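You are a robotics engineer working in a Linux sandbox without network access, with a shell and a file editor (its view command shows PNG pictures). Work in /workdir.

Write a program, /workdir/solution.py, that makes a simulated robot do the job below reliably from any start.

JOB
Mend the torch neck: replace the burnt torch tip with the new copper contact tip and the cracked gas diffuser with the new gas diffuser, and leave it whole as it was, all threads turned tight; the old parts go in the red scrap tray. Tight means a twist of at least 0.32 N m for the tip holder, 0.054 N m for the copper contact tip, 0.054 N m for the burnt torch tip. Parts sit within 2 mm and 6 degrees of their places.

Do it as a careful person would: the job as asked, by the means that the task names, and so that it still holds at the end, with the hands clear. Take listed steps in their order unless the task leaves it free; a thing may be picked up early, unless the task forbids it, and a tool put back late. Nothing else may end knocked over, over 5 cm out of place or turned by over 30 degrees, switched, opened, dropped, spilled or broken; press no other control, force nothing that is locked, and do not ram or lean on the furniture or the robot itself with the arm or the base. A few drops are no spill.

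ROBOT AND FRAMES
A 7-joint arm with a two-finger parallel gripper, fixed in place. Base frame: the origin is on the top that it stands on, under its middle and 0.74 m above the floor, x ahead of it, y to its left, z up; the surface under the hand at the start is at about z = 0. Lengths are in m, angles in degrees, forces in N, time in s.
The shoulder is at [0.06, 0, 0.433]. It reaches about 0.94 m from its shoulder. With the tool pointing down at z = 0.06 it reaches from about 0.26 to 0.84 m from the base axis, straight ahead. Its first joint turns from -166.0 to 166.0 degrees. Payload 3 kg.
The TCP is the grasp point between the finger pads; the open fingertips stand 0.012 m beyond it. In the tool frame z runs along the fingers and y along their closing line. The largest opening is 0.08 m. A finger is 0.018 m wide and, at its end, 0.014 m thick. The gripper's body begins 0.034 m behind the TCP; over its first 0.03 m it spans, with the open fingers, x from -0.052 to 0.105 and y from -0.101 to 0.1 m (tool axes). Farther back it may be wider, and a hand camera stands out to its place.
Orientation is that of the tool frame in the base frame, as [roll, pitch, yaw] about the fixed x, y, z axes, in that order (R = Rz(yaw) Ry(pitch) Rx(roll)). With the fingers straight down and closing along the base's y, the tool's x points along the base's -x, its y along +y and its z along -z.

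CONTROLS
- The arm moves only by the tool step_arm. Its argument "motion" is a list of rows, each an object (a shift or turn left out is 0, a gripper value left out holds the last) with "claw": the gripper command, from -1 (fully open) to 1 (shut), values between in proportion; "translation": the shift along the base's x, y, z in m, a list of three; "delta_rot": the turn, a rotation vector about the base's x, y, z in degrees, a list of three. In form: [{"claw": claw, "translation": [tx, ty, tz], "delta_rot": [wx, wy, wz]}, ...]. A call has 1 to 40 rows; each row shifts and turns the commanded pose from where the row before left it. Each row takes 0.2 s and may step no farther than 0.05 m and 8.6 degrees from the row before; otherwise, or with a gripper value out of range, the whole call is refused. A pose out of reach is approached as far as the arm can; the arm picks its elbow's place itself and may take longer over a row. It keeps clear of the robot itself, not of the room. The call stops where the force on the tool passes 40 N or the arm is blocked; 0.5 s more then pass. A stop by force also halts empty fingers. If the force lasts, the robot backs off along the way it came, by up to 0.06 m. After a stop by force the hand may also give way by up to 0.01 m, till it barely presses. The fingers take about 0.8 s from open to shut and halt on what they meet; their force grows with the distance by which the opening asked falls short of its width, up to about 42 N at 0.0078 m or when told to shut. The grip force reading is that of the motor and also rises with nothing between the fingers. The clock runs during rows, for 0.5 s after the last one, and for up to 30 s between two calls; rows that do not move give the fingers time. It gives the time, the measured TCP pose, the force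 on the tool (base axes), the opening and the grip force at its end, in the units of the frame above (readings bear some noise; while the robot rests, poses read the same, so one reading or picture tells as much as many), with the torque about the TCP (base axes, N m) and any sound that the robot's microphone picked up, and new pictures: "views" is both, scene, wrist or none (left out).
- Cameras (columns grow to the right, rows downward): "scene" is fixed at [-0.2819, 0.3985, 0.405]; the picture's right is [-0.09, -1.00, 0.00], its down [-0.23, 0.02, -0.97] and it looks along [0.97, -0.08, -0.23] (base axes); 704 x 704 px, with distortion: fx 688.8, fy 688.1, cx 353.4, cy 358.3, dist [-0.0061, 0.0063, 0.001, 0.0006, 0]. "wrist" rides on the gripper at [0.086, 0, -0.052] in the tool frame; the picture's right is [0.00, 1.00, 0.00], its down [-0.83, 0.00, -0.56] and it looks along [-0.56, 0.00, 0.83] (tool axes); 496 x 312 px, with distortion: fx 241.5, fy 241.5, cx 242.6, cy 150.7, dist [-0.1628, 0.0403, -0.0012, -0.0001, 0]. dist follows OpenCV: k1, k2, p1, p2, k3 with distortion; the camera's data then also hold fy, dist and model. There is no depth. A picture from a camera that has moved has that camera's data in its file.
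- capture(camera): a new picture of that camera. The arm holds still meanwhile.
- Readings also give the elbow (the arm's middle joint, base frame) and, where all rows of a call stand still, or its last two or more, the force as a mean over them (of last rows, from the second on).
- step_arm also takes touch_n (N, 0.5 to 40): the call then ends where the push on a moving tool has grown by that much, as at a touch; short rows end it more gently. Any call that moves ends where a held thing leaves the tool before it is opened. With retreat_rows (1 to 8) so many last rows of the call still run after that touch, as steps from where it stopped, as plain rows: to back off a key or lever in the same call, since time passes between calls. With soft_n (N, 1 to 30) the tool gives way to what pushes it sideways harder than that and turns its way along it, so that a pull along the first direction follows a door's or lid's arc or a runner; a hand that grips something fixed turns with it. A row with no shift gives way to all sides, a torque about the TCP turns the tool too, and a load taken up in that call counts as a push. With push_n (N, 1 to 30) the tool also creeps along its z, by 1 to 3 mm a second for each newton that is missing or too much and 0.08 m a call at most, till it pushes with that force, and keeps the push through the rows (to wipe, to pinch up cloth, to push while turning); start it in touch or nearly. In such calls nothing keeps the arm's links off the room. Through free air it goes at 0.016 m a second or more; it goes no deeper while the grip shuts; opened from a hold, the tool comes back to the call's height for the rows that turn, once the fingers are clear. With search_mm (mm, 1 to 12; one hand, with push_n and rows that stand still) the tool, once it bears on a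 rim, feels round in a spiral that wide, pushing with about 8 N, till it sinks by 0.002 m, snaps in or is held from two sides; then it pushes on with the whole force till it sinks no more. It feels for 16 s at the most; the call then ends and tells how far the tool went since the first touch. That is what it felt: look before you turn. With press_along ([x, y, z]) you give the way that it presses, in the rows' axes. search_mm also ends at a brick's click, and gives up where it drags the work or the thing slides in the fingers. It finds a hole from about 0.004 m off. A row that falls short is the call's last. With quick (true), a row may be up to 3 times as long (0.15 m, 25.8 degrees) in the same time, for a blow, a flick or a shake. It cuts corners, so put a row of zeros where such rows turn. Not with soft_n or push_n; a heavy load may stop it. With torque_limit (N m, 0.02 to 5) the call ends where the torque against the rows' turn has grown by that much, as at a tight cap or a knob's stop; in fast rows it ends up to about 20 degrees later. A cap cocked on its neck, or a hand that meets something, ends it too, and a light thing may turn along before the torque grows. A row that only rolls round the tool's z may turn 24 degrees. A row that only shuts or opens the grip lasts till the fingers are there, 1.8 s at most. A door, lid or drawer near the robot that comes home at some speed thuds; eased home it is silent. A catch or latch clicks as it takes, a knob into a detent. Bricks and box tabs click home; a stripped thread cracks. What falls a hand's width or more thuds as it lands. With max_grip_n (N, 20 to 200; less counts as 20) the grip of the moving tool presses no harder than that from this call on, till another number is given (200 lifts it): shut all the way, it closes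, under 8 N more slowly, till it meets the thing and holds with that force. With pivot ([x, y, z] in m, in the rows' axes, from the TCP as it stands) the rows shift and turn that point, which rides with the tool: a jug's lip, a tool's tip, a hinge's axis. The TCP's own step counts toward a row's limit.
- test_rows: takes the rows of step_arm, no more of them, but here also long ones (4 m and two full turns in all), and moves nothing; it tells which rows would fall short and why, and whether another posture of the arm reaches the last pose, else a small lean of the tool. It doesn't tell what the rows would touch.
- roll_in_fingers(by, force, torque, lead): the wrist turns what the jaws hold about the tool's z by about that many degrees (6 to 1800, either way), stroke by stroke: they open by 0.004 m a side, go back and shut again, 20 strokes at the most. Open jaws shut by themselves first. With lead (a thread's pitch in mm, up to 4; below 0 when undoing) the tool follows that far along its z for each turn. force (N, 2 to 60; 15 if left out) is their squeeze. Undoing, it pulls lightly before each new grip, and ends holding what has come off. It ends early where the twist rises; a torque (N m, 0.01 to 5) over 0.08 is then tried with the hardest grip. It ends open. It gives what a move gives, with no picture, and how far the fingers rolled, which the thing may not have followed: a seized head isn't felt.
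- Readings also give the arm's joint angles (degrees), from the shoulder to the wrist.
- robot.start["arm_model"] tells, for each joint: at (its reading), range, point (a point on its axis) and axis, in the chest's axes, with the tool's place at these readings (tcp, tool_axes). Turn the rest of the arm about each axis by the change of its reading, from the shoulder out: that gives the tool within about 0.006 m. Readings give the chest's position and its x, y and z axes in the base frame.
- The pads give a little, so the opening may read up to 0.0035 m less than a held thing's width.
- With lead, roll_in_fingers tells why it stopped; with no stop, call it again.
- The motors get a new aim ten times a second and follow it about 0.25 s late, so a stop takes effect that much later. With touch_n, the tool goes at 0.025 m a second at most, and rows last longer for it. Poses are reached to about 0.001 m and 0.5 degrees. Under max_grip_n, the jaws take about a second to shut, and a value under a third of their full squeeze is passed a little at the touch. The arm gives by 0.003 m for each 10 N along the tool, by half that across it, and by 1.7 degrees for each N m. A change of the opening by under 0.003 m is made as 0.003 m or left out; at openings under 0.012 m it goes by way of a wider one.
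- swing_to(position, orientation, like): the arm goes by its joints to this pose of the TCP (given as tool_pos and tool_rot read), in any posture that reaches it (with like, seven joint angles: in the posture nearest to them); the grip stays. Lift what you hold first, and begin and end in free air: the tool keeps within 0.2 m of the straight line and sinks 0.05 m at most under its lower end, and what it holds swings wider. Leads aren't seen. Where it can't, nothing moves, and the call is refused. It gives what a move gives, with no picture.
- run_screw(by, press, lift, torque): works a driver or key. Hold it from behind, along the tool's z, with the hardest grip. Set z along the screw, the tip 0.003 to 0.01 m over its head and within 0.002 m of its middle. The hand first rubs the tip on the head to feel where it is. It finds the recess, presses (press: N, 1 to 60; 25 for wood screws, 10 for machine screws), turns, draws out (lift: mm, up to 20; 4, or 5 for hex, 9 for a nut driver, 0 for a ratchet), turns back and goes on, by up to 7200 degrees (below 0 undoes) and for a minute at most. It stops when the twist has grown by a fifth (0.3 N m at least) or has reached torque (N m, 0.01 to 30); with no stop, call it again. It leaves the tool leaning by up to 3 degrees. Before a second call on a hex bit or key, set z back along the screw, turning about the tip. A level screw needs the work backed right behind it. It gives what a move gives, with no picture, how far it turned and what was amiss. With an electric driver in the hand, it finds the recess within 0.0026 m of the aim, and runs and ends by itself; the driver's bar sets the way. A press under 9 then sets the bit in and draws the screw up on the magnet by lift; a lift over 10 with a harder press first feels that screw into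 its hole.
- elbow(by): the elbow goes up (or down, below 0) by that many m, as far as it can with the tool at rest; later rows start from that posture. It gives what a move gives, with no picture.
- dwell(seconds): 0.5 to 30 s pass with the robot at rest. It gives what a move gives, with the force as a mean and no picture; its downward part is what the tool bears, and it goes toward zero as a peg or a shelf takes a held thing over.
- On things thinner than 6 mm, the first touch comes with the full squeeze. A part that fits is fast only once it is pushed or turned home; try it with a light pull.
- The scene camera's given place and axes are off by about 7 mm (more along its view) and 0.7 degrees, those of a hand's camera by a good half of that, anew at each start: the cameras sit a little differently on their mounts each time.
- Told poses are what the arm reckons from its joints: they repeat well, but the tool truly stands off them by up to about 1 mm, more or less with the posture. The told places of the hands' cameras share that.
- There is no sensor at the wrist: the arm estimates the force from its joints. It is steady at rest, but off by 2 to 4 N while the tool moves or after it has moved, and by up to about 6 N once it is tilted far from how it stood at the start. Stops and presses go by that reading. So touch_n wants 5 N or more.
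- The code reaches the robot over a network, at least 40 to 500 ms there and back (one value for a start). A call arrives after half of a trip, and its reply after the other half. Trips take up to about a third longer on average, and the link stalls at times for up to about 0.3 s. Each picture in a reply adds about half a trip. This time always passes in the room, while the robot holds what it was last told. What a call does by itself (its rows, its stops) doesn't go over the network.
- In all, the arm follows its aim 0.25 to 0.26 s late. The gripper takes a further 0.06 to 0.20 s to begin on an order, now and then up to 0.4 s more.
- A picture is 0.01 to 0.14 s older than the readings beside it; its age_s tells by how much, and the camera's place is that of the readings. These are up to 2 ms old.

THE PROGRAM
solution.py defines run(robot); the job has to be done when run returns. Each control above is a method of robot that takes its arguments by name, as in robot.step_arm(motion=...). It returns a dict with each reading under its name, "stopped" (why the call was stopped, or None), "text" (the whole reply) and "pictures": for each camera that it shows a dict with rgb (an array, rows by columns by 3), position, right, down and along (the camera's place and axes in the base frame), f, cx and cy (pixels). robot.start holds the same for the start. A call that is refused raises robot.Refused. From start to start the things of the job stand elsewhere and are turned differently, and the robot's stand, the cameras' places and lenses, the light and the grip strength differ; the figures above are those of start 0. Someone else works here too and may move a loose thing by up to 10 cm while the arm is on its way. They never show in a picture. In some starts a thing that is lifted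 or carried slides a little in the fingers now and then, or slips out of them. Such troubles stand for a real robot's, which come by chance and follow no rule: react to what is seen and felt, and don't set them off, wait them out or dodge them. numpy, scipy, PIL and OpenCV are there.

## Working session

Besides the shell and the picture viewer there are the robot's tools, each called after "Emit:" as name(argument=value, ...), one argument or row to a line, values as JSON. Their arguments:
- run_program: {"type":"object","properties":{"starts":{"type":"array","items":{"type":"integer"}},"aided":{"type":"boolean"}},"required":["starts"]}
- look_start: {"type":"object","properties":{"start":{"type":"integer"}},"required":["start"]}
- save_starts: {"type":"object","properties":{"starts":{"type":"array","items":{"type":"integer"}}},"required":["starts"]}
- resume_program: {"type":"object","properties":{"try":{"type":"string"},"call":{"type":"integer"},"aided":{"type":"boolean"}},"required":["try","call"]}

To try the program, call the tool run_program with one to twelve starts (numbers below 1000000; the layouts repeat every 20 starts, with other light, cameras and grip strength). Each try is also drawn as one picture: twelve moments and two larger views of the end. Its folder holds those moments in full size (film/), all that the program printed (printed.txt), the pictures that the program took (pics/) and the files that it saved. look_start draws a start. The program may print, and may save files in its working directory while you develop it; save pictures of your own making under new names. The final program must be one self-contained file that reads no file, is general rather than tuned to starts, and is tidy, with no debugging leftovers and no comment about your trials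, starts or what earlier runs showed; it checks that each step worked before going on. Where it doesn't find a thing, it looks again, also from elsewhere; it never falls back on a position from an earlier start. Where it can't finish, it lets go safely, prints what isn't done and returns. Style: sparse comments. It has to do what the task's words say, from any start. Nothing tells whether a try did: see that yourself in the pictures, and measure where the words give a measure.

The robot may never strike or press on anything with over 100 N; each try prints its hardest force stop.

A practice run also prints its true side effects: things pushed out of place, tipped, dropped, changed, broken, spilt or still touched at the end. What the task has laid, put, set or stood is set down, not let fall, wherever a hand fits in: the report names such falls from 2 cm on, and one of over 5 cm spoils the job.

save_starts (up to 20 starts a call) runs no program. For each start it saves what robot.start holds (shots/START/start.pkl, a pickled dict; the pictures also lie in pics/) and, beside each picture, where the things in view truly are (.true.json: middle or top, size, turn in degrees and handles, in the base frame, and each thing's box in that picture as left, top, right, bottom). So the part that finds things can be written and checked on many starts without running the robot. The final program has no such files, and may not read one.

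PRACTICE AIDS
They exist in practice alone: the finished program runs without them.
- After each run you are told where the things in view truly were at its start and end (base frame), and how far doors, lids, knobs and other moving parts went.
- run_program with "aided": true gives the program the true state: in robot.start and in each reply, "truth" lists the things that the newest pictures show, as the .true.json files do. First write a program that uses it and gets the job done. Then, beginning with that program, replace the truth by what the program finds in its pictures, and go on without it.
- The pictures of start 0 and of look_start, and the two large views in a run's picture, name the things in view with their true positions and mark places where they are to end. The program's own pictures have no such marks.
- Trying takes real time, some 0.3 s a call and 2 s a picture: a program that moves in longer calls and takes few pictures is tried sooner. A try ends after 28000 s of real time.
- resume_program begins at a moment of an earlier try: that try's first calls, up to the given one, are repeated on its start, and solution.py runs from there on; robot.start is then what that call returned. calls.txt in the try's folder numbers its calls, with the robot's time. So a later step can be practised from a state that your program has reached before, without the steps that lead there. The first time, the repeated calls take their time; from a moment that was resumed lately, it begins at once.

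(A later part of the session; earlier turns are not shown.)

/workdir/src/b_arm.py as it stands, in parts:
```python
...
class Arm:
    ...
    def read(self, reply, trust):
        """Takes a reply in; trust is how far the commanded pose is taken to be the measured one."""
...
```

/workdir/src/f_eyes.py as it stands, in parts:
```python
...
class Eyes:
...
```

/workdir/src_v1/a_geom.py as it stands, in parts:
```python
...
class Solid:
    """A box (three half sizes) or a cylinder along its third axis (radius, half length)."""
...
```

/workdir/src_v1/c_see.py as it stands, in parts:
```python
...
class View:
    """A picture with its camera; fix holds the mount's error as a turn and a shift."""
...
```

```bash
cd /workdir; sed -n '/===== check_holder/,$p' runs/014_start0/log.txt | grep -v -e settle -e 'look_at' | cut -c1-250
```

```text
===== check_holder
  .80 rip_on_torch>hover>open_to t 243.8 [0.6569, 0.46, 0.0477] [-180, 0, 15] F [0.5, -0.6, -0.5] w 0.0312
  .81 der>grip_on_torch>hover>go t 246.7 [0.4931, 0.2825, 0.1159] [-180, 0, 15] F [0.1, -0.5, 1.5] w 0.0312
 > hover tip holder off [ 0.    -0.     0.009] along [ 0.  0. -1.] open 0.031 2.6s
  .83 _on_torch>close_on>descend t 249.0 [0.4942, 0.2831, 0.0979] [-180, 0, 15] F [-0.6, -1.6, 0.7] w 0.0312
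  .88 _on_torch>close_on>descend t 254.4 [0.4941, 0.2822, 0.0915] [-180, 0, 15] F [-0.8, -0.8, 2.6] w 0.0312
  .89 rip_on_torch>close_on>shut t 256.2 [0.4941, 0.2825, 0.0916] [-180, 0, 15] F [-0.8, -0.8, 2.6] w 0.0162
holder <<run_path>.Grasp object at 0x7f36db74bb60>
  .90 check_holder>roll t 267.5 [0.4942, 0.2826, 0.0915] [180, 0, 14] F [0.1, -0.5, 2.2] w 0.0264 fingers rolled: 1.0 strokes: 2 stopped: the twist at the wrist rose to the torque asked for
  .91 heck_holder>let_go>open_to t 268.8 [0.4942, 0.2826, 0.0914] [180, 0, 14] F [0.1, -0.6, 2.2] w 0.0315
  .92 check_holder>let_go>move t 270.0 [0.494, 0.2828, 0.1162] [180, 0, 14] F [0.6, -0.3, 0.5] w 0.0315
===== fit_diffuser
  .93 ffuser>take>locate>open_to t 271.4 [0.4941, 0.2827, 0.1161] [180, 0, 14] F [0.5, -0.2, 0.5] w 0.0705
  look 17 [13, 36, 3, 140, -26, 4, -138]
  look 18 [22, 37, 1, 138, -2, 5, -96]
  look 19 [47, 44, -19, 124, 14, 28, -41]
 > measure new diffuser True [0.4913 0.1631 0.0089] [0. 0. 1.] end True 9.0s
  .100 iffuser>take>hover>open_to t 283.7 [0.5064, 0.1905, 0.0465] [180, -15, -120] F [0.0, -0.9, 0.4] w 0.0354
  .101 fit_diffuser>take>hover>go t 289.1 [0.4908, 0.1641, 0.0443] [-180, 0, 135] F [-0.3, -0.8, 1.5] w 0.0354
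 > hover new diffuser off [ 0.    -0.     0.004] along [ 0.  0. -1.] open 0.035 3.7s
  look 20 [50, 43, -19, 132, 60, 15, 21]
 > still_there [0.0003 0.     0.    ] 1.2s
  .103 user>take>close_on>descend t 291.3 [0.4916, 0.1622, 0.0198] [-180, 0, 135] F [-0.1, -0.6, 1.2] w 0.0354
  .107 user>take>close_on>descend t 295.8 [0.4913, 0.1633, 0.0123] [180, 0, 135] F [0.5, -1.0, 1.0] w 0.0354
  .108 iffuser>take>close_on>shut t 297.7 [0.4914, 0.1633, 0.0123] [180, 0, 135] F [0.6, -1.0, 0.9] w 0.0198
     TRUE DIF [0.492, 0.163, 0.01] yaw -93.0 tilt 0
  .109 fit_diffuser>take>move t 299.1 [0.4912, 0.1631, 0.0435] [180, 0, 135] F [0.0, -1.1, 0.2] w 0.0198
     TRUE DIF [0.492, 0.162, 0.041] yaw -93.0 tilt 0 inhand err [-1.3 -0.2 -1.5]
  look 21 [49, 43, -19, 131, 60, 15, 21]
  .111 it_diffuser>mount>carry>go t 302.5 [0.4945, 0.283, 0.1326] [180, 0, 135] F [0.8, -1.3, 0.9] w 0.0198
     TRUE DIF [0.495, 0.282, 0.13] yaw -93.0 tilt 0 inhand err [-1.1 -0.4 -1.4]
  .112 it_diffuser>mount>carry>go t 303.8 [0.4945, 0.2829, 0.133] [180, 0, 135] F [0.2, -1.2, 1.1] w 0.0198 out of reach, approached as far as the arm can: row 1
     TRUE DIF [0.495, 0.282, 0.13] yaw -94.0 tilt 0 inhand err [-1.  -0.3 -1. ]
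     TRUE neck insulator [0.495, 0.283, 0.07] yaw -135.0 tilt 0
     TRUE tip holder [0.495, 0.283, 0.093] yaw -135.0 tilt 0
  look 22 [53, 30, -17, 131, 23, 22, 62]
  .114 fit_diffuser>mount>descend t 304.9 [0.4945, 0.2834, 0.1291] [180, 0, 135] F [0.5, -1.2, 1.2] w 0.0198
     TRUE DIF [0.495, 0.283, 0.127] yaw -93.0 tilt 0 inhand err [-0.6  0.1 -1.9]
     TRUE DIF [0.495, 0.282, 0.127] yaw -93.0 tilt 0 inhand err [-1.2 -0.5 -1.6]
  .116 fit_diffuser>mount>descend t 309.1 [0.495, 0.2831, 0.1196] [180, 0, 135] F [1.4, -1.5, 1.5] w 0.0198 stopped in row 13: TOUCH
     TRUE DIF [0.496, 0.282, 0.117] yaw -93.0 tilt 0 inhand err [-1.5 -0.1 -1.4]
mount left 0.0191
  .117 fit_diffuser>mount t 312.9 [0.4946, 0.2832, 0.0996] [180, 0, 135] F [-0.3, -0.5, 2.0] w 0.0198 the tool went since the first touch: [-0.0003, 0.0, -0.0199] stopped in row 3: it sank and bears again, or is held from two sides
     TRUE DIF [0.495, 0.283, 0.097] yaw -93.0 tilt 0 inhand err [-0.4  0.1 -1.4]
after search -0.0009
  look 23 [50, 35, -14, 129, 25, 19, 60]
  .119 it_diffuser>let_go>open_to t 314.3 [0.4946, 0.2832, 0.0995] [180, 0, 135] F [0.1, -0.5, 1.7] w 0.0348
  .120 fit_diffuser>let_go>move t 315.8 [0.4943, 0.2833, 0.1314] [180, 0, 135] F [1.0, -0.8, 0.0] w 0.0348
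  .121 fit_diffuser>feel_top>shut t 317.7 [0.4944, 0.2832, 0.1312] [180, 0, 135] F [0.9, -0.8, 0.0] w 0.0
  .122 diffuser>feel_top>carry>go t 318.9 [0.4944, 0.2832, 0.14] [-180, 0, 140] F [0.1, -0.9, 0.6] w 0.0
  .123 _diffuser>feel_top>descend t 320.2 [0.4952, 0.2828, 0.1293] [-180, 0, 140] F [1.2, -1.0, 1.3] w 0.0
  .126 _diffuser>feel_top>descend t 325.1 [0.494, 0.2837, 0.1205] [-180, 0, 140] F [0.7, -1.7, 2.5] w 0.0 stopped in row 13: TOUCH
  .127 fit_diffuser>feel_top>move t 326.1 [0.4951, 0.2827, 0.1402] [180, 0, 140] F [1.3, -1.3, 1.0] w 0.0
felt 0.108 0.0005
===== fit_tip
  .128 it_tip>take>locate>open_to t 328.0 [0.4951, 0.2827, 0.1399] [-180, 0, 140] F [1.0, -1.5, 0.8] w 0.0702
  look 24 [25, 36, -2, 133, 41, 23, 24]
  look 25 [34, 35, -4, 140, 24, 6, -13]
  look 26 [28, 34, 0, 143, 0, 3, -53]
 > measure new tip True [0.448  0.1834 0.0058] [ 0.3848  0.923  -0.    ] end True 9.2s
  .135 fit_tip>take>hover>open_to t 342.9 [0.4481, 0.1995, 0.063] [180, 0, -100] F [0.6, -0.1, 0.6] w 0.0261
  .136 fit_tip>take>hover>go t 344.9 [0.4476, 0.1806, 0.0406] [-180, -20, -113] F [-0.8, 0.2, 1.0] w 0.0261
 > hover new tip off [-0.006   0.      0.0084] along [-0.9397  0.     -0.342 ] open 0.025 3.7s
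  look 27 [48, 40, -17, 133, -1, 24, -33]
 > still_there [-0.0001  0.0003  0.    ] 1.1s
  .138 _tip>take>close_on>descend t 346.7 [0.4461, 0.1807, 0.0218] [-180, -20, -112] F [-0.3, -1.4, 0.4] w 0.0261
  .142 _tip>take>close_on>descend t 351.4 [0.4465, 0.1809, 0.0154] [180, -20, -112] F [0.1, 0.1, -0.4] w 0.0261
  .143 fit_tip>take>close_on>shut t 353.1 [0.4465, 0.181, 0.0155] [180, -20, -113] F [0.1, 0.0, -0.2] w 0.0105
     TRUE TIP [0.448, 0.183, 0.006] yaw -18.0 tilt 90
  .144 fit_tip>take>move t 354.3 [0.4459, 0.1805, 0.0405] [180, -20, -113] F [-0.8, -0.2, -0.8] w 0.0105
     TRUE TIP [0.447, 0.183, 0.031] yaw -18.0 tilt 90 inhand err [ 0.2 -0.1 -0.4]
     TRUE TIP [0.447, 0.183, 0.031] yaw -17.0 tilt 90
  look 28 [48, 40, -17, 134, 0, 24, -34]
  .146 fit_tip>mount>carry>go t 361.0 [0.5031, 0.2826, 0.1361] [180, 70, -13] F [-1.7, -1.7, 0.7] w 0.0105
     TRUE TIP [0.494, 0.284, 0.139] yaw -10.0 tilt 1 inhand err [ 0.1  0.6 -0.8]
  look 29 [9, 62, 14, 78, 22, 102, -152]
     TRUE TIP [0.495, 0.283, 0.138] yaw -10.0 tilt 1 inhand err [ 1.   0.1 -0.6]
  .149 fit_tip>mount>descend t 363.0 [0.505, 0.2808, 0.1323] [-179, 70, -12] F [-1.4, -0.8, 0.2] w 0.0105
     TRUE TIP [0.496, 0.283, 0.135] yaw -10.0 tilt 0 inhand err [ 0.3 -0.2 -0.6]
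     TRUE TIP [0.495, 0.283, 0.134] yaw -10.0 tilt 0 inhand err [ 0.9  0.3 -0.7]
     TRUE TIP [0.495, 0.283, 0.135] yaw -10.0 tilt 1 inhand err [ 0.   0.6 -0.6]
     TRUE TIP [0.496, 0.283, 0.135] yaw -10.0 tilt 1 inhand err [ 1.  -0.4 -0.6]
  .154 fit_tip>mount>descend t 369.9 [0.5044, 0.2807, 0.1223] [-180, 70, -12] F [-1.4, -1.9, 2.2] w 0.0105 stopped in row 14: TOUCH
     TRUE DIF [0.495, 0.282, 0.097] yaw -93.0 tilt 0
     TRUE TIP [0.495, 0.283, 0.124] yaw -8.0 tilt 0 inhand err [ 1.1 -0.2  0.1]
mount left 0.001
  .155 fit_tip>mount t 375.9 [0.5044, 0.2807, 0.1222] [-180, 70, -12] F [-1.3, -0.7, 1.1] w 0.0105 the tool went since the first touch: [0.0, 0.0, 0.0] stopped in row 3: it sank and bears again, or is held from two sides
after search 0.0009
  look 30 [9, 65, 15, 75, 21, 103, -152]
  .157 fit_tip>let_go>open_to t 377.4 [0.5044, 0.2807, 0.1222] [-180, 70, -12] F [-1.4, -1.6, 0.6] w 0.0255
  .158 fit_tip>let_go>move t 378.7 [0.5042, 0.2807, 0.1469] [-180, 70, -12] F [-1.8, -0.6, 0.8] w 0.0255
  .159 tip>grip_on_torch>hover>go t 382.9 [0.495, 0.2835, 0.1688] [180, 0, -15] F [-0.2, -0.1, 0.6] w 0.0255
 > hover new tip off [ 0.    -0.     0.007] along [ 0.  0. -1.] open 0.025 2.1s
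  .160 _on_torch>close_on>descend t 384.9 [0.4939, 0.2833, 0.1373] [180, 0, -15] F [0.6, -0.4, 1.5] w 0.0255
  .162 _on_torch>close_on>descend t 387.6 [0.4942, 0.2838, 0.1309] [-180, 0, -15] F [0.4, -1.4, 0.5] w 0.0255
  .163 rip_on_torch>close_on>shut t 389.3 [0.4942, 0.2833, 0.1308] [180, 0, -15] F [0.2, -4.0, 0.4] w 0.0105
     TRUE DIF [0.495, 0.283, 0.097] yaw -93.0 tilt 0
     TRUE TIP [0.495, 0.283, 0.124] yaw -6.0 tilt 0
  .164 fit_tip>roll t 440.0 [0.4948, 0.2827, 0.1274] [-180, 0, 164] F [0.7, 0.2, 0.6] w 0.0192 fingers rolled: 900.0 strokes: 6
     TRUE DIF [0.495, 0.282, 0.097] yaw -93.0 tilt 0
     TRUE TIP [0.495, 0.283, 0.121] yaw 177.0 tilt 0
  .165 fit_tip>roll t 485.7 [0.4946, 0.2827, 0.1257] [-179, 0, -150] F [0.7, -0.7, -0.1] w 0.0192 fingers rolled: 531.0 strokes: 6 stopped: the twist at the wrist rose to the torque asked for
     TRUE TIP [0.495, 0.283, 0.119] yaw -9.0 tilt 0
  .166 fit_tip>let_go>open_to t 486.9 [0.4946, 0.2827, 0.1257] [-179, 0, -150] F [0.6, -0.7, -0.1] w 0.0252
  .167 fit_tip>let_go>move t 488.4 [0.4945, 0.2827, 0.1636] [-179, 0, -150] F [0.9, -0.8, -0.5] w 0.0252
  .168 fit_tip>feel_top>shut t 490.2 [0.4946, 0.2827, 0.1635] [-179, 0, -150] F [0.8, -0.8, -0.5] w 0.0
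  .169 fit_tip>feel_top>carry>go t 491.5 [0.4946, 0.2835, 0.1697] [180, 0, -150] F [1.2, 0.2, 0.2] w 0.0
  .170 fit_tip>feel_top>descend t 492.6 [0.4943, 0.2833, 0.1598] [-180, 0, -150] F [0.5, 0.3, 0.5] w 0.0
  .171 fit_tip>feel_top>descend t 495.8 [0.4953, 0.2827, 0.1508] [180, 0, -150] F [0.4, 0.9, 0.8] w 0.0 stopped in row 13: TOUCH
     TRUE DIF [0.495, 0.283, 0.097] yaw -93.0 tilt 0
  .172 fit_tip>feel_top>move t 496.9 [0.4944, 0.2837, 0.1698] [180, 0, -150] F [1.0, 0.1, -0.6] w 0.0
     TRUE DIF [0.495, 0.282, 0.097] yaw -93.0 tilt 0
felt 0.138 0.0008
===== fit_nozzle
  .173 nozzle>take>locate>open_to t 498.5 [0.4944, 0.2837, 0.1696] [180, 0, -150] F [0.9, 0.1, -0.4] w 0.0696
  look 31 [49, 26, 2, 147, -9, 8, 20]
  look 32 [40, 37, 10, 117, -2, 57, 11]
  look 33 [58, 23, -2, 148, 6, 9, 70]
 > measure nozzle True [0.315  0.3436 0.0389] [0. 0. 1.] end True 8.7s
  .180 _nozzle>take>hover>open_to t 509.3 [0.3106, 0.35, 0.1179] [180, 0, 160] F [1.5, -0.3, 1.0] w 0.0408
  .181 fit_nozzle>take>hover>go t 510.6 [0.3156, 0.3432, 0.1036] [180, 0, 165] F [0.2, -0.4, 0.7] w 0.0408
 > hover nozzle off [ 0.    -0.     0.019] along [ 0.  0. -1.] open 0.041 1.9s
  look 34 [56, 26, -1, 147, 5, 7, 65]
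 > still_there [ 0.0002 -0.      0.    ] 1.2s
  .183 zzle>take>close_on>descend t 513.1 [0.3144, 0.3441, 0.063] [180, 0, 165] F [2.0, -0.9, -0.3] w 0.0408
  .188 zzle>take>close_on>descend t 518.7 [0.3156, 0.344, 0.0573] [180, 0, 165] F [0.5, -0.3, -0.7] w 0.0408
  .189 _nozzle>take>close_on>shut t 520.4 [0.3156, 0.3441, 0.0574] [180, 0, 165] F [0.7, -0.2, -0.6] w 0.027
     TRUE NOZ [0.316, 0.344, 0.039] yaw -45.0 tilt 0
  .190 fit_nozzle>take>move t 522.0 [0.3156, 0.3447, 0.1031] [180, 0, 165] F [0.4, -1.4, -1.5] w 0.027
     TRUE NOZ [0.315, 0.344, 0.085] yaw -45.0 tilt 1 inhand err [ 0.4 -0.9 -0.9]
     TRUE NOZ [0.315, 0.345, 0.085] yaw -45.0 tilt 1
  look 35 [56, 26, -1, 147, 5, 7, 65]
  .192 fit_nozzle>mount>carry>go t 525.8 [0.4952, 0.2838, 0.208] [180, 0, 165] F [0.8, -0.3, -0.7] w 0.027
     TRUE NOZ [0.495, 0.284, 0.19] yaw -45.0 tilt 1 inhand err [ 0.2  0.1 -1. ]
  look 36 [43, 18, -10, 134, 6, 29, 44]
  .194 fit_nozzle>mount>descend t 526.9 [0.4944, 0.2836, 0.2038] [-180, 0, 165] F [0.5, -0.1, -0.6] w 0.027
     TRUE NOZ [0.494, 0.283, 0.185] yaw -45.0 tilt 1 inhand err [ 0.3 -0.6 -0.2]
     TRUE NOZ [0.494, 0.284, 0.186] yaw -45.0 tilt 0 inhand err [ 0.6  0.3 -0.2]
     TRUE NOZ [0.494, 0.284, 0.186] yaw -45.0 tilt 1 inhand err [ 0.5  0.3 -1. ]
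  .197 fit_nozzle>mount>descend t 537.3 [0.4948, 0.2835, 0.1635] [180, 0, 165] F [0.1, -0.9, -1.8] w 0.027
     TRUE NOZ [0.495, 0.283, 0.145] yaw -45.0 tilt 1 inhand err [-0.3 -0.5 -0.5]
  .198 fit_nozzle>mount>descend t 544.7 [0.4952, 0.2834, 0.1336] [180, 0, 165] F [0.9, -0.2, 0.6] w 0.027 stopped in row 34: TOUCH
     TRUE DIF [0.495, 0.283, 0.097] yaw -93.0 tilt 0
     TRUE NOZ [0.495, 0.283, 0.115] yaw -45.0 tilt 1 inhand err [ 0.1 -0.5 -0.4]
mount left 0.0136
  look 37 [41, 28, -7, 132, 9, 20, 41]
  .200 fit_nozzle>let_go>open_to t 546.2 [0.4948, 0.2832, 0.1338] [-180, 0, 165] F [0.9, -0.9, 0.2] w 0.0408
     TRUE NOZ [0.496, 0.284, 0.116] yaw -45.0 tilt 2
  .201 fit_nozzle>let_go>move t 547.9 [0.4938, 0.2827, 0.1792] [-180, 0, 165] F [0.1, -0.3, 0.0] w 0.0408
  .202 fit_nozzle>feel_top>shut t 549.9 [0.4939, 0.2828, 0.1793] [-180, 0, 165] F [0.1, -0.3, -0.1] w 0.0
  .203 t_nozzle>feel_top>carry>go t 551.2 [0.495, 0.2838, 0.1861] [-180, 0, 170] F [0.0, -0.3, -0.6] w 0.0
  .204 it_nozzle>feel_top>descend t 552.5 [0.4943, 0.2831, 0.1751] [180, 0, 170] F [0.4, -0.6, 0.2] w 0.0
  .205 it_nozzle>feel_top>descend t 555.7 [0.4946, 0.2831, 0.1661] [180, 0, 170] F [1.6, -0.6, 0.2] w 0.0 stopped in row 13: TOUCH
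     TRUE NOZ [0.496, 0.284, 0.113] yaw -45.0 tilt 3
  .206 fit_nozzle>feel_top t 558.0 [0.4947, 0.2837, 0.16] [180, 0, 170] F [0.5, -2.0, 9.4] w 0.0
     TRUE NOZ [0.496, 0.284, 0.108] yaw -45.0 tilt 3
  .207 fit_nozzle>feel_top t 560.2 [0.4947, 0.2835, 0.1533] [180, 0, 170] F [-4.2, -4.3, 18.3] w 0.0 heard: snap
     TRUE DIF [0.495, 0.283, 0.097] yaw -94.0 tilt 0
     TRUE NOZ [0.496, 0.284, 0.102] yaw -45.0 tilt 4
  .208 fit_nozzle>feel_top t 562.5 [0.4946, 0.2835, 0.1532] [180, 0, 170] F [-5.6, -6.9, 30.0] w 0.0
  .209 fit_nozzle>feel_top>move t 563.5 [0.4942, 0.2833, 0.1607] [180, 0, 170] F [1.3, -0.7, -0.2] w 0.0
     TRUE NOZ [0.495, 0.283, 0.102] yaw -45.0 tilt 2
```

```bash
cd /workdir && sed -n '/===== fit_diffuser/,$p' runs/014_start2/log.txt | grep -v -e settle -e 'look_at' -e close_on -e feel_top -e open_to| cut -c1-220 | awk '!/TRUE/ || !p; {p=/TRUE/}' 
```

```text
===== fit_diffuser
  look 17 [64, 57, -4, 95, -22, 18, -118]
  look 18 [62, 63, -1, 78, 2, 40, -80]
  look 19 [68, 67, -12, 71, 16, 43, -28]
 > measure new diffuser True [0.43   0.6065 0.0085] [0. 0. 1.] end True 8.6s
  .95 fit_diffuser>take>hover>go t 289.5 [0.4298, 0.607, 0.0445] [-180, 0, -74] F [1.0, 2.6, 0.9] w 0.0354
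 > hover new diffuser off [ 0.    -0.     0.004] along [ 0.  0. -1.] open 0.035 2.4s
  look 20 [65, 64, -8, 78, 12, 39, -53]
 > still_there [-0.      0.0001  0.    ] 0.9s
     TRUE DIF [0.43, 0.607, 0.01] yaw -56.0 tilt 0
  .102 fit_diffuser>take>move t 300.1 [0.4303, 0.6064, 0.0445] [180, 0, -75] F [0.7, -0.1, 0.1] w 0.02
     TRUE DIF [0.43, 0.607, 0.041] yaw -56.0 tilt 0 inhand err [-0.7  0.1 -0.5]
  look 21 [65, 64, -8, 78, 11, 39, -52]
  .104 it_diffuser>mount>carry>go t 303.8 [0.3527, 0.4945, 0.1335] [180, 0, -75] F [3.0, -0.2, 0.7] w 0.02
     TRUE DIF [0.352, 0.495, 0.131] yaw -56.0 tilt 0 inhand err [-0.7  0.5 -1.5]
  look 22 [68, 34, -8, 120, 10, 26, -53]
  .106 fit_diffuser>mount>descend t 305.2 [0.3538, 0.4952, 0.1293] [180, 0, -75] F [0.6, 0.8, -0.5] w 0.02
     TRUE DIF [0.354, 0.496, 0.126] yaw -56.0 tilt 0 inhand err [-0.7 -0.4 -0.7]
  .111 fit_diffuser>mount>descend t 316.6 [0.3536, 0.4949, 0.0997] [180, 0, -75] F [0.0, -0.3, 1.0] w 0.0197 stopped in row 33: TOUCH
     TRUE DIF [0.353, 0.495, 0.097] yaw -56.0 tilt 0 inhand err [-0.2  0.5 -1.3]
mount left -0.0008
  look 23 [68, 39, -7, 118, 12, 23, -54]
  .114 fit_diffuser>let_go>move t 320.0 [0.3532, 0.4943, 0.1312] [180, 0, -75] F [-1.5, 1.0, -1.2] w 0.0348
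felt 0.108 0.0006
===== fit_tip
  look 24 [64, 55, -14, 94, -4, 38, -62]
  look 25 [33, 50, 12, 104, 14, 24, -93]
  look 26 [58, 53, -13, 98, 20, 32, -26]
 > measure new tip True [0.5027 0.4539 0.0069] [-0.9682 -0.2503  0.    ] end True 8.8s
  .128 fit_tip>take>hover>go t 348.2 [0.503, 0.4535, 0.0398] [180, 0, -165] F [1.1, 2.1, 1.7] w 0.0251
 > hover new tip off [ 0.    -0.     0.008] along [1. 0. 0.] open 0.025 3.5s
  look 27 [65, 56, -19, 99, 33, 30, 10]
 > still_there [-0.0014 -0.0002  0.    ] 1.2s
     TRUE TIP [0.503, 0.454, 0.006] yaw -72.0 tilt 90
  .134 fit_tip>take>move t 356.5 [0.5017, 0.4534, 0.04] [180, 0, -165] F [1.9, 0.7, -1.3] w 0.0105
     TRUE TIP [0.503, 0.453, 0.031] yaw -71.0 tilt 90 inhand err [-1.2 -0.7  1. ]
  look 28 [66, 57, -20, 99, 34, 31, 10]
  .136 fit_tip>mount>carry>go t 362.7 [0.3593, 0.4897, 0.1389] [-61, -90, 26] F [1.1, 2.3, 0.7] w 0.0105
     TRUE TIP [0.352, 0.495, 0.138] yaw -39.0 tilt 0 inhand err [-0.9  0.1  1. ]
  look 29 [35, 59, 2, 94, 73, 96, 26]
  .138 fit_tip>mount>descend t 364.1 [0.3603, 0.4895, 0.1357] [-140, -90, 104] F [0.9, 0.2, -0.1] w 0.0105
     TRUE TIP [0.353, 0.494, 0.134] yaw -40.0 tilt 0 inhand err [-1.7 -0.6  0.6]
  .143 fit_tip>mount>descend t 371.4 [0.3606, 0.49, 0.1255] [8, -90, -43] F [0.6, 0.5, -1.0] w 0.0105 stopped in row 12: TOUCH
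     TRUE TIP [0.353, 0.495, 0.124] yaw -39.0 tilt 0 inhand err [-1.5 -0.3  1.1]
mount left 0.0015
  .144 fit_tip>mount t 376.6 [0.3606, 0.49, 0.1255] [98, -90, -133] F [2.1, 2.9, 2.8] w 0.0105 the tool went since the first touch: [-0.0001, -0.0001, 0.0] stopped in row 3: it sank and bears again, or is held from two s
after search 0.0015
  .145 fit_tip>mount t 381.3 [0.3606, 0.49, 0.1255] [74, -90, -109] F [2.7, 1.0, 1.2] w 0.0105 the tool went since the first touch: [0.0, 0.0, 0.0] stopped in row 3: it sank and bears again, or is held from two sides
after search 0.0015
  look 30 [35, 62, 2, 92, 72, 97, 26]
     TRUE TIP [0.353, 0.495, 0.124] yaw -40.0 tilt 0
  .148 fit_tip>let_go>move t 384.5 [0.36, 0.4901, 0.1504] [79, -90, -113] F [1.8, 0.3, -2.7] w 0.0254
  .149 tip>grip_on_torch>hover>go t 391.2 [0.3545, 0.4951, 0.1692] [-180, 0, -120] F [0.2, 1.3, 0.5] w 0.0254
 > hover new tip off [ 0.    -0.     0.007] along [ 0.  0. -1.] open 0.025 3.5s
  .156 fit_tip>roll t 458.5 [0.3536, 0.4947, 0.128] [179, 0, -122] F [0.1, 0.2, 2.2] w 0.0192 fingers rolled: 900.0 strokes: 7
     TRUE TIP [0.353, 0.495, 0.121] yaw 135.0 tilt 0
  .157 fit_tip>roll t 510.9 [0.3537, 0.4948, 0.1265] [-180, 1, -60] F [-0.1, 1.2, -1.0] w 0.0186 fingers rolled: 519.0 strokes: 7 stopped: the twist at the wrist rose to the torque asked for
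     TRUE TIP [0.353, 0.495, 0.119] yaw -40.0 tilt 0
  .159 fit_tip>let_go>move t 513.8 [0.3534, 0.4943, 0.1641] [-180, 1, -60] F [-0.4, 0.9, 1.2] w 0.0257
felt 0.138 0.0006
===== fit_nozzle
  look 31 [30, 25, 9, 137, -44, 27, -41]
  look 32 [1, 30, 27, 142, 10, 12, -104]
  look 33 [47, 25, -7, 144, 14, 12, -33]
 > measure nozzle True [0.4317 0.2735 0.0388] [0. 0. 1.] end True 10.9s
  .174 fit_nozzle>take>hover>go t 539.9 [0.4314, 0.273, 0.1037] [180, 0, -120] F [0.7, 2.3, 3.8] w 0.0413
 > hover nozzle off [ 0.    -0.     0.019] along [ 0.  0. -1.] open 0.041 2.8s
  look 34 [45, 28, -6, 141, 14, 11, -35]
 > still_there [-0.  0.  0.] 1.1s
  .183 fit_nozzle>take>move t 552.5 [0.4314, 0.2722, 0.1042] [180, 0, -120] F [0.9, 2.1, -0.8] w 0.0267
     TRUE NOZ [0.432, 0.273, 0.085] yaw 81.0 tilt 0 inhand err [-0.9 -0.1  0.2]
  look 35 [46, 28, -6, 141, 17, 11, -36]
  .185 fit_nozzle>mount>carry>go t 554.6 [0.43, 0.2767, 0.2194] [180, 0, -120] F [0.1, 1.0, 0.6] w 0.0 stopped in row 5: the held thing left the tool
     TRUE NOZ [0.379, 0.323, 0.02] yaw 46.0 tilt 96 inhand err [-12.5  67.4 180.5]
DROPPED nozzle
  .186 move t 556.2 [0.43, 0.2767, 0.2599] [180, 0, -120] F [1.3, 0.3, 1.3] w 0.0
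     TRUE NOZ [0.382, 0.321, 0.014] yaw 48.0 tilt 90
  look 36 [52, 11, -15, 140, -4, 43, -20]
  look 37 [57, 28, -10, 132, 3, 35, -15]
  look 38 [62, 25, -12, 145, 24, 12, 28]
  look 39 [49, 25, -3, 141, 59, 18, 50]
 > measure nozzle True [0.3817 0.3206 0.0133] [-0.7409  0.6716  0.    ] end True 10.5s
  .198 fit_nozzle>take>hover>go t 582.6 [0.3812, 0.3212, 0.0531] [180, 0, 138] F [0.5, -0.5, -0.2] w 0.0413
 > hover nozzle off [ 0.    -0.     0.002] along [ 1. -0. -0.] open 0.041 4.0s
  look 40 [63, 38, -10, 136, 45, 8, 53]
 > still_there [-0.0012  0.0012  0.    ] 1.4s
     TRUE NOZ [0.382, 0.321, 0.013] yaw 48.0 tilt 90
  .204 fit_nozzle>take>move t 592.0 [0.3811, 0.3213, 0.0524] [-180, 0, 138] F [1.2, 1.4, 0.5] w 0.0262
     TRUE NOZ [0.381, 0.321, 0.051] yaw 48.0 tilt 90 inhand err [-0.1 -0.3 -0.6]
  look 41 [63, 38, -10, 136, 44, 9, 54]
  .206 fit_nozzle>mount>carry>go t 597.5 [0.355, 0.4937, 0.1891] [71, -90, -104] F [2.9, 0.8, -2.5] w 0.0262
     TRUE NOZ [0.353, 0.494, 0.189] yaw 73.0 tilt 0 inhand err [-0.1 -0.8 -0.2]
  look 42 [41, 53, -4, 97, 75, 102, 28]
  .208 fit_nozzle>mount>descend t 598.9 [0.3547, 0.4939, 0.1847] [98, -90, -131] F [2.2, 2.0, -2.0] w 0.0262
     TRUE NOZ [0.354, 0.495, 0.184] yaw 73.0 tilt 0 inhand err [-0.7  0.6 -0.8]
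  .213 fit_nozzle>mount>descend t 611.6 [0.355, 0.4938, 0.1452] [-115, -90, 83] F [0.6, 2.0, -1.8] w 0.0262
     TRUE NOZ [0.354, 0.494, 0.145] yaw 74.0 tilt 0 inhand err [-0.2 -0.4 -1. ]
  .214 fit_nozzle>mount>descend t 618.9 [0.3551, 0.4942, 0.1152] [-120, -90, 88] F [2.1, 2.0, 0.1] w 0.0262 stopped in row 33: TOUCH
     TRUE NOZ [0.354, 0.495, 0.115] yaw 74.0 tilt 0 inhand err [-0.2  0.1 -0.6]
mount left 0.0142
  look 43 [41, 64, -4, 88, 75, 102, 26]
     TRUE DIF [0.354, 0.495, 0.097] yaw -56.0 tilt 0
  .217 fit_nozzle>let_go>move t 622.4 [0.3552, 0.4935, 0.1528] [-125, -90, 93] F [1.0, 3.0, -1.0] w 0.041
     TRUE NOZ [0.354, 0.494, 0.115] yaw 74.0 tilt 2
```

View /workdir/runs/014_start2/film.png

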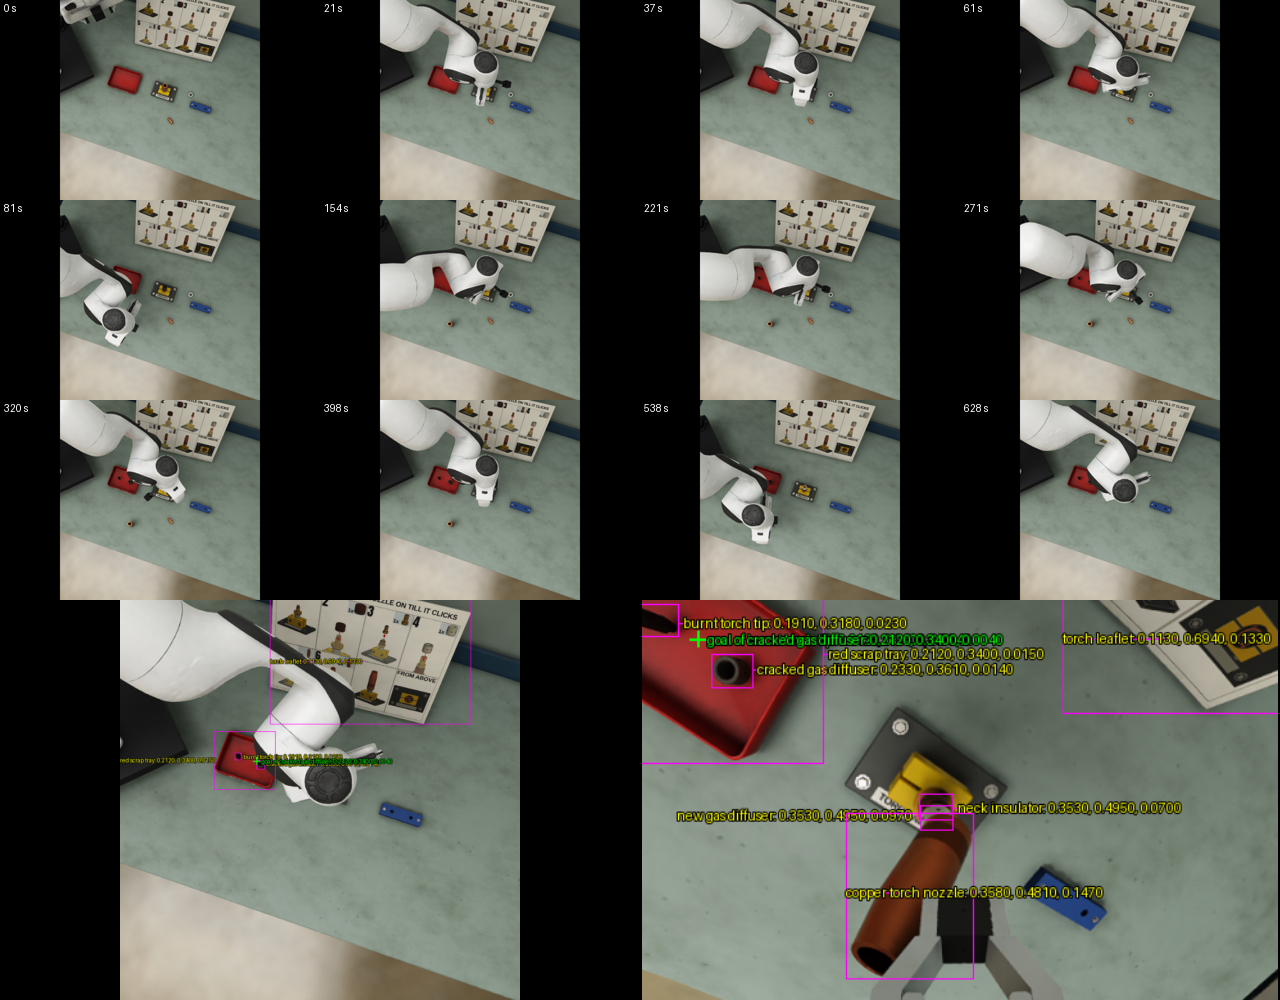

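```bash
cd /workdir && cat > lk.py <<'E'
import pickle, numpy as np, cv2, sys
src=''.join(open('src/%s.py'%n).read() for n in ('a_geom','b_arm','c_see','d_hand','e_find','f_eyes','g_job'))
exec(src); log=print
np.set_printoptions(precision=4,suppress=True)
def L(run,n):
    d=pickle.load(open('runs/%s/look%03d.pkl'%(run,n),'rb'))
    v=View(d[0],d[1],d[2]); v.rgb=np.array(d[0]['rgb']).astype(np.uint8); v.truth={t['name']:t for t in d[3] or []}; v.state=d[4]; v.held=d[5] if len(d)>5 else None
    return v
def sheet(ims,cols=3,name='v/a.png',scale=1):
    h,w=ims[0].shape[:2]
    ims=list(ims)+[np.zeros_like(ims[0])]*(-len(ims)%cols)
    m=np.vstack([np.hstack(ims[i:i+cols]) for i in range(0,len(ims),cols)])
    if scale!=1: m=cv2.resize(m,None,fx=scale,fy=scale,interpolation=cv2.INTER_CUBIC)
    cv2.imwrite(name,m[...,::-1])
def eyes_for(v):
    e=Eyes.__new__(Eyes); a=Arm.__new__(Arm); e.arm=a; e.torch=v.state[0]; e.fix=np.zeros(6)
    a.solids={k:[Solid(*s) for s in g] for k,g in v.state[1].items()}
    return e
E
python3 - <<'E'
from lk import *
ims=[L('014_start0',n).rgb[112:312,123:363] for n in (21,22,23,28,29,30,35,36,37)]+[L('014_start2',n).rgb[112:312,123:363] for n in (28,29,30,41,42,43)]
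sheet(ims,5,scale=1.2)
E
```

```text
(no output)
```

View /workdir/v/a.png

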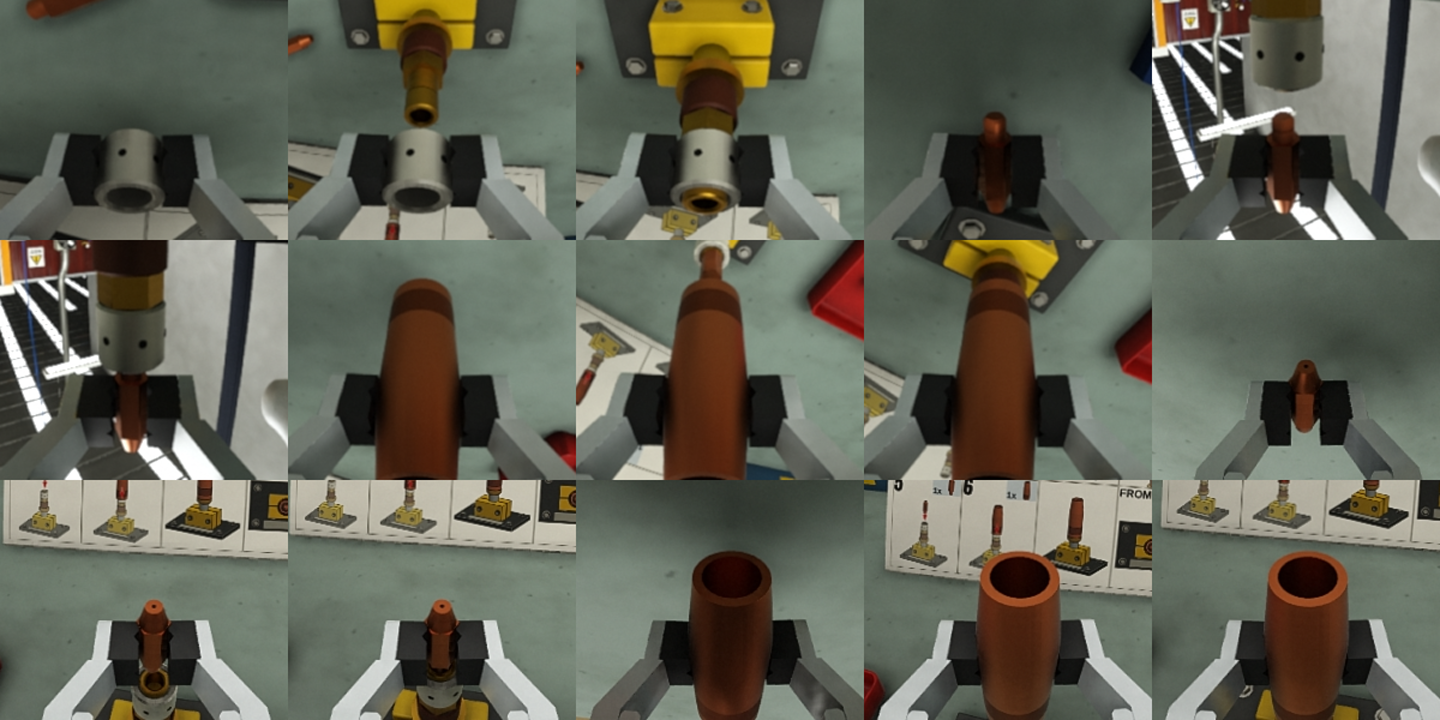

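```bash
cd /workdir && grep -rhoE "stopped[^;]{0,110}" runs/00[1-9]*/printed.txt 2>/dev/null | sed -E 's/row [0-9]+/row N/' | cut -c1-130 | sort | uniq -c | sort -rn | head -20; grep -h "^tray" runs/014*/log.txt; grep -rh "strokes" runs/00[1-9]*/printed.txt | cut -c1-60,150-330 | tail -12
```

```text
     26 stopped in row N: the force on the tool changed by as much as was asked
      5 stopped in row N: the force on the tool passed its limit at 40 N (the readings are from after the stop)
      4 stopped in row N: the arm was blocked (forearm on something outside)
      2 stopped: the twist at the wrist rose to the torque asked for']
      1 stopped: it has come off its thread and is still held']
      1 stopped in row N: the held thing left the tool
      1 stopped in row N: the arm was blocked (arm near the robot's body)
tray 55529 0.9693 0.0
tray 37487 0.8464 0.0
tray 52027 0.9677 0.0
tray 29598 0.8471 0.0
     >> ['fingers rolled: 720.0', 'strokes: 5']
     >> ['fingers rolled: 720.0', 'strokes: 5']
     >> ['fingers rolled: 2.0', 'strokes: 2', 'stopped: the 
     >> ['fingers rolled: -900.0', 'strokes: 6']
     >> ['fingers rolled: 2.0', 'strokes: 2', 'stopped: the 
     >> ['fingers rolled: 90.0', 'strokes: 2']
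     >> ['fingers rolled: 90.0', 'strokes: 2']
     >> ['fingers rolled: 90.0', 'strokes: 2']
     >> ['fingers rolled: 90.0', 'strokes: 2']
     >> ['fingers rolled: 90.0', 'strokes: 2']
     >> ['fingers rolled: 90.0', 'strokes: 2']
     >> ['fingers rolled: 90.0', 'strokes: 2']
```

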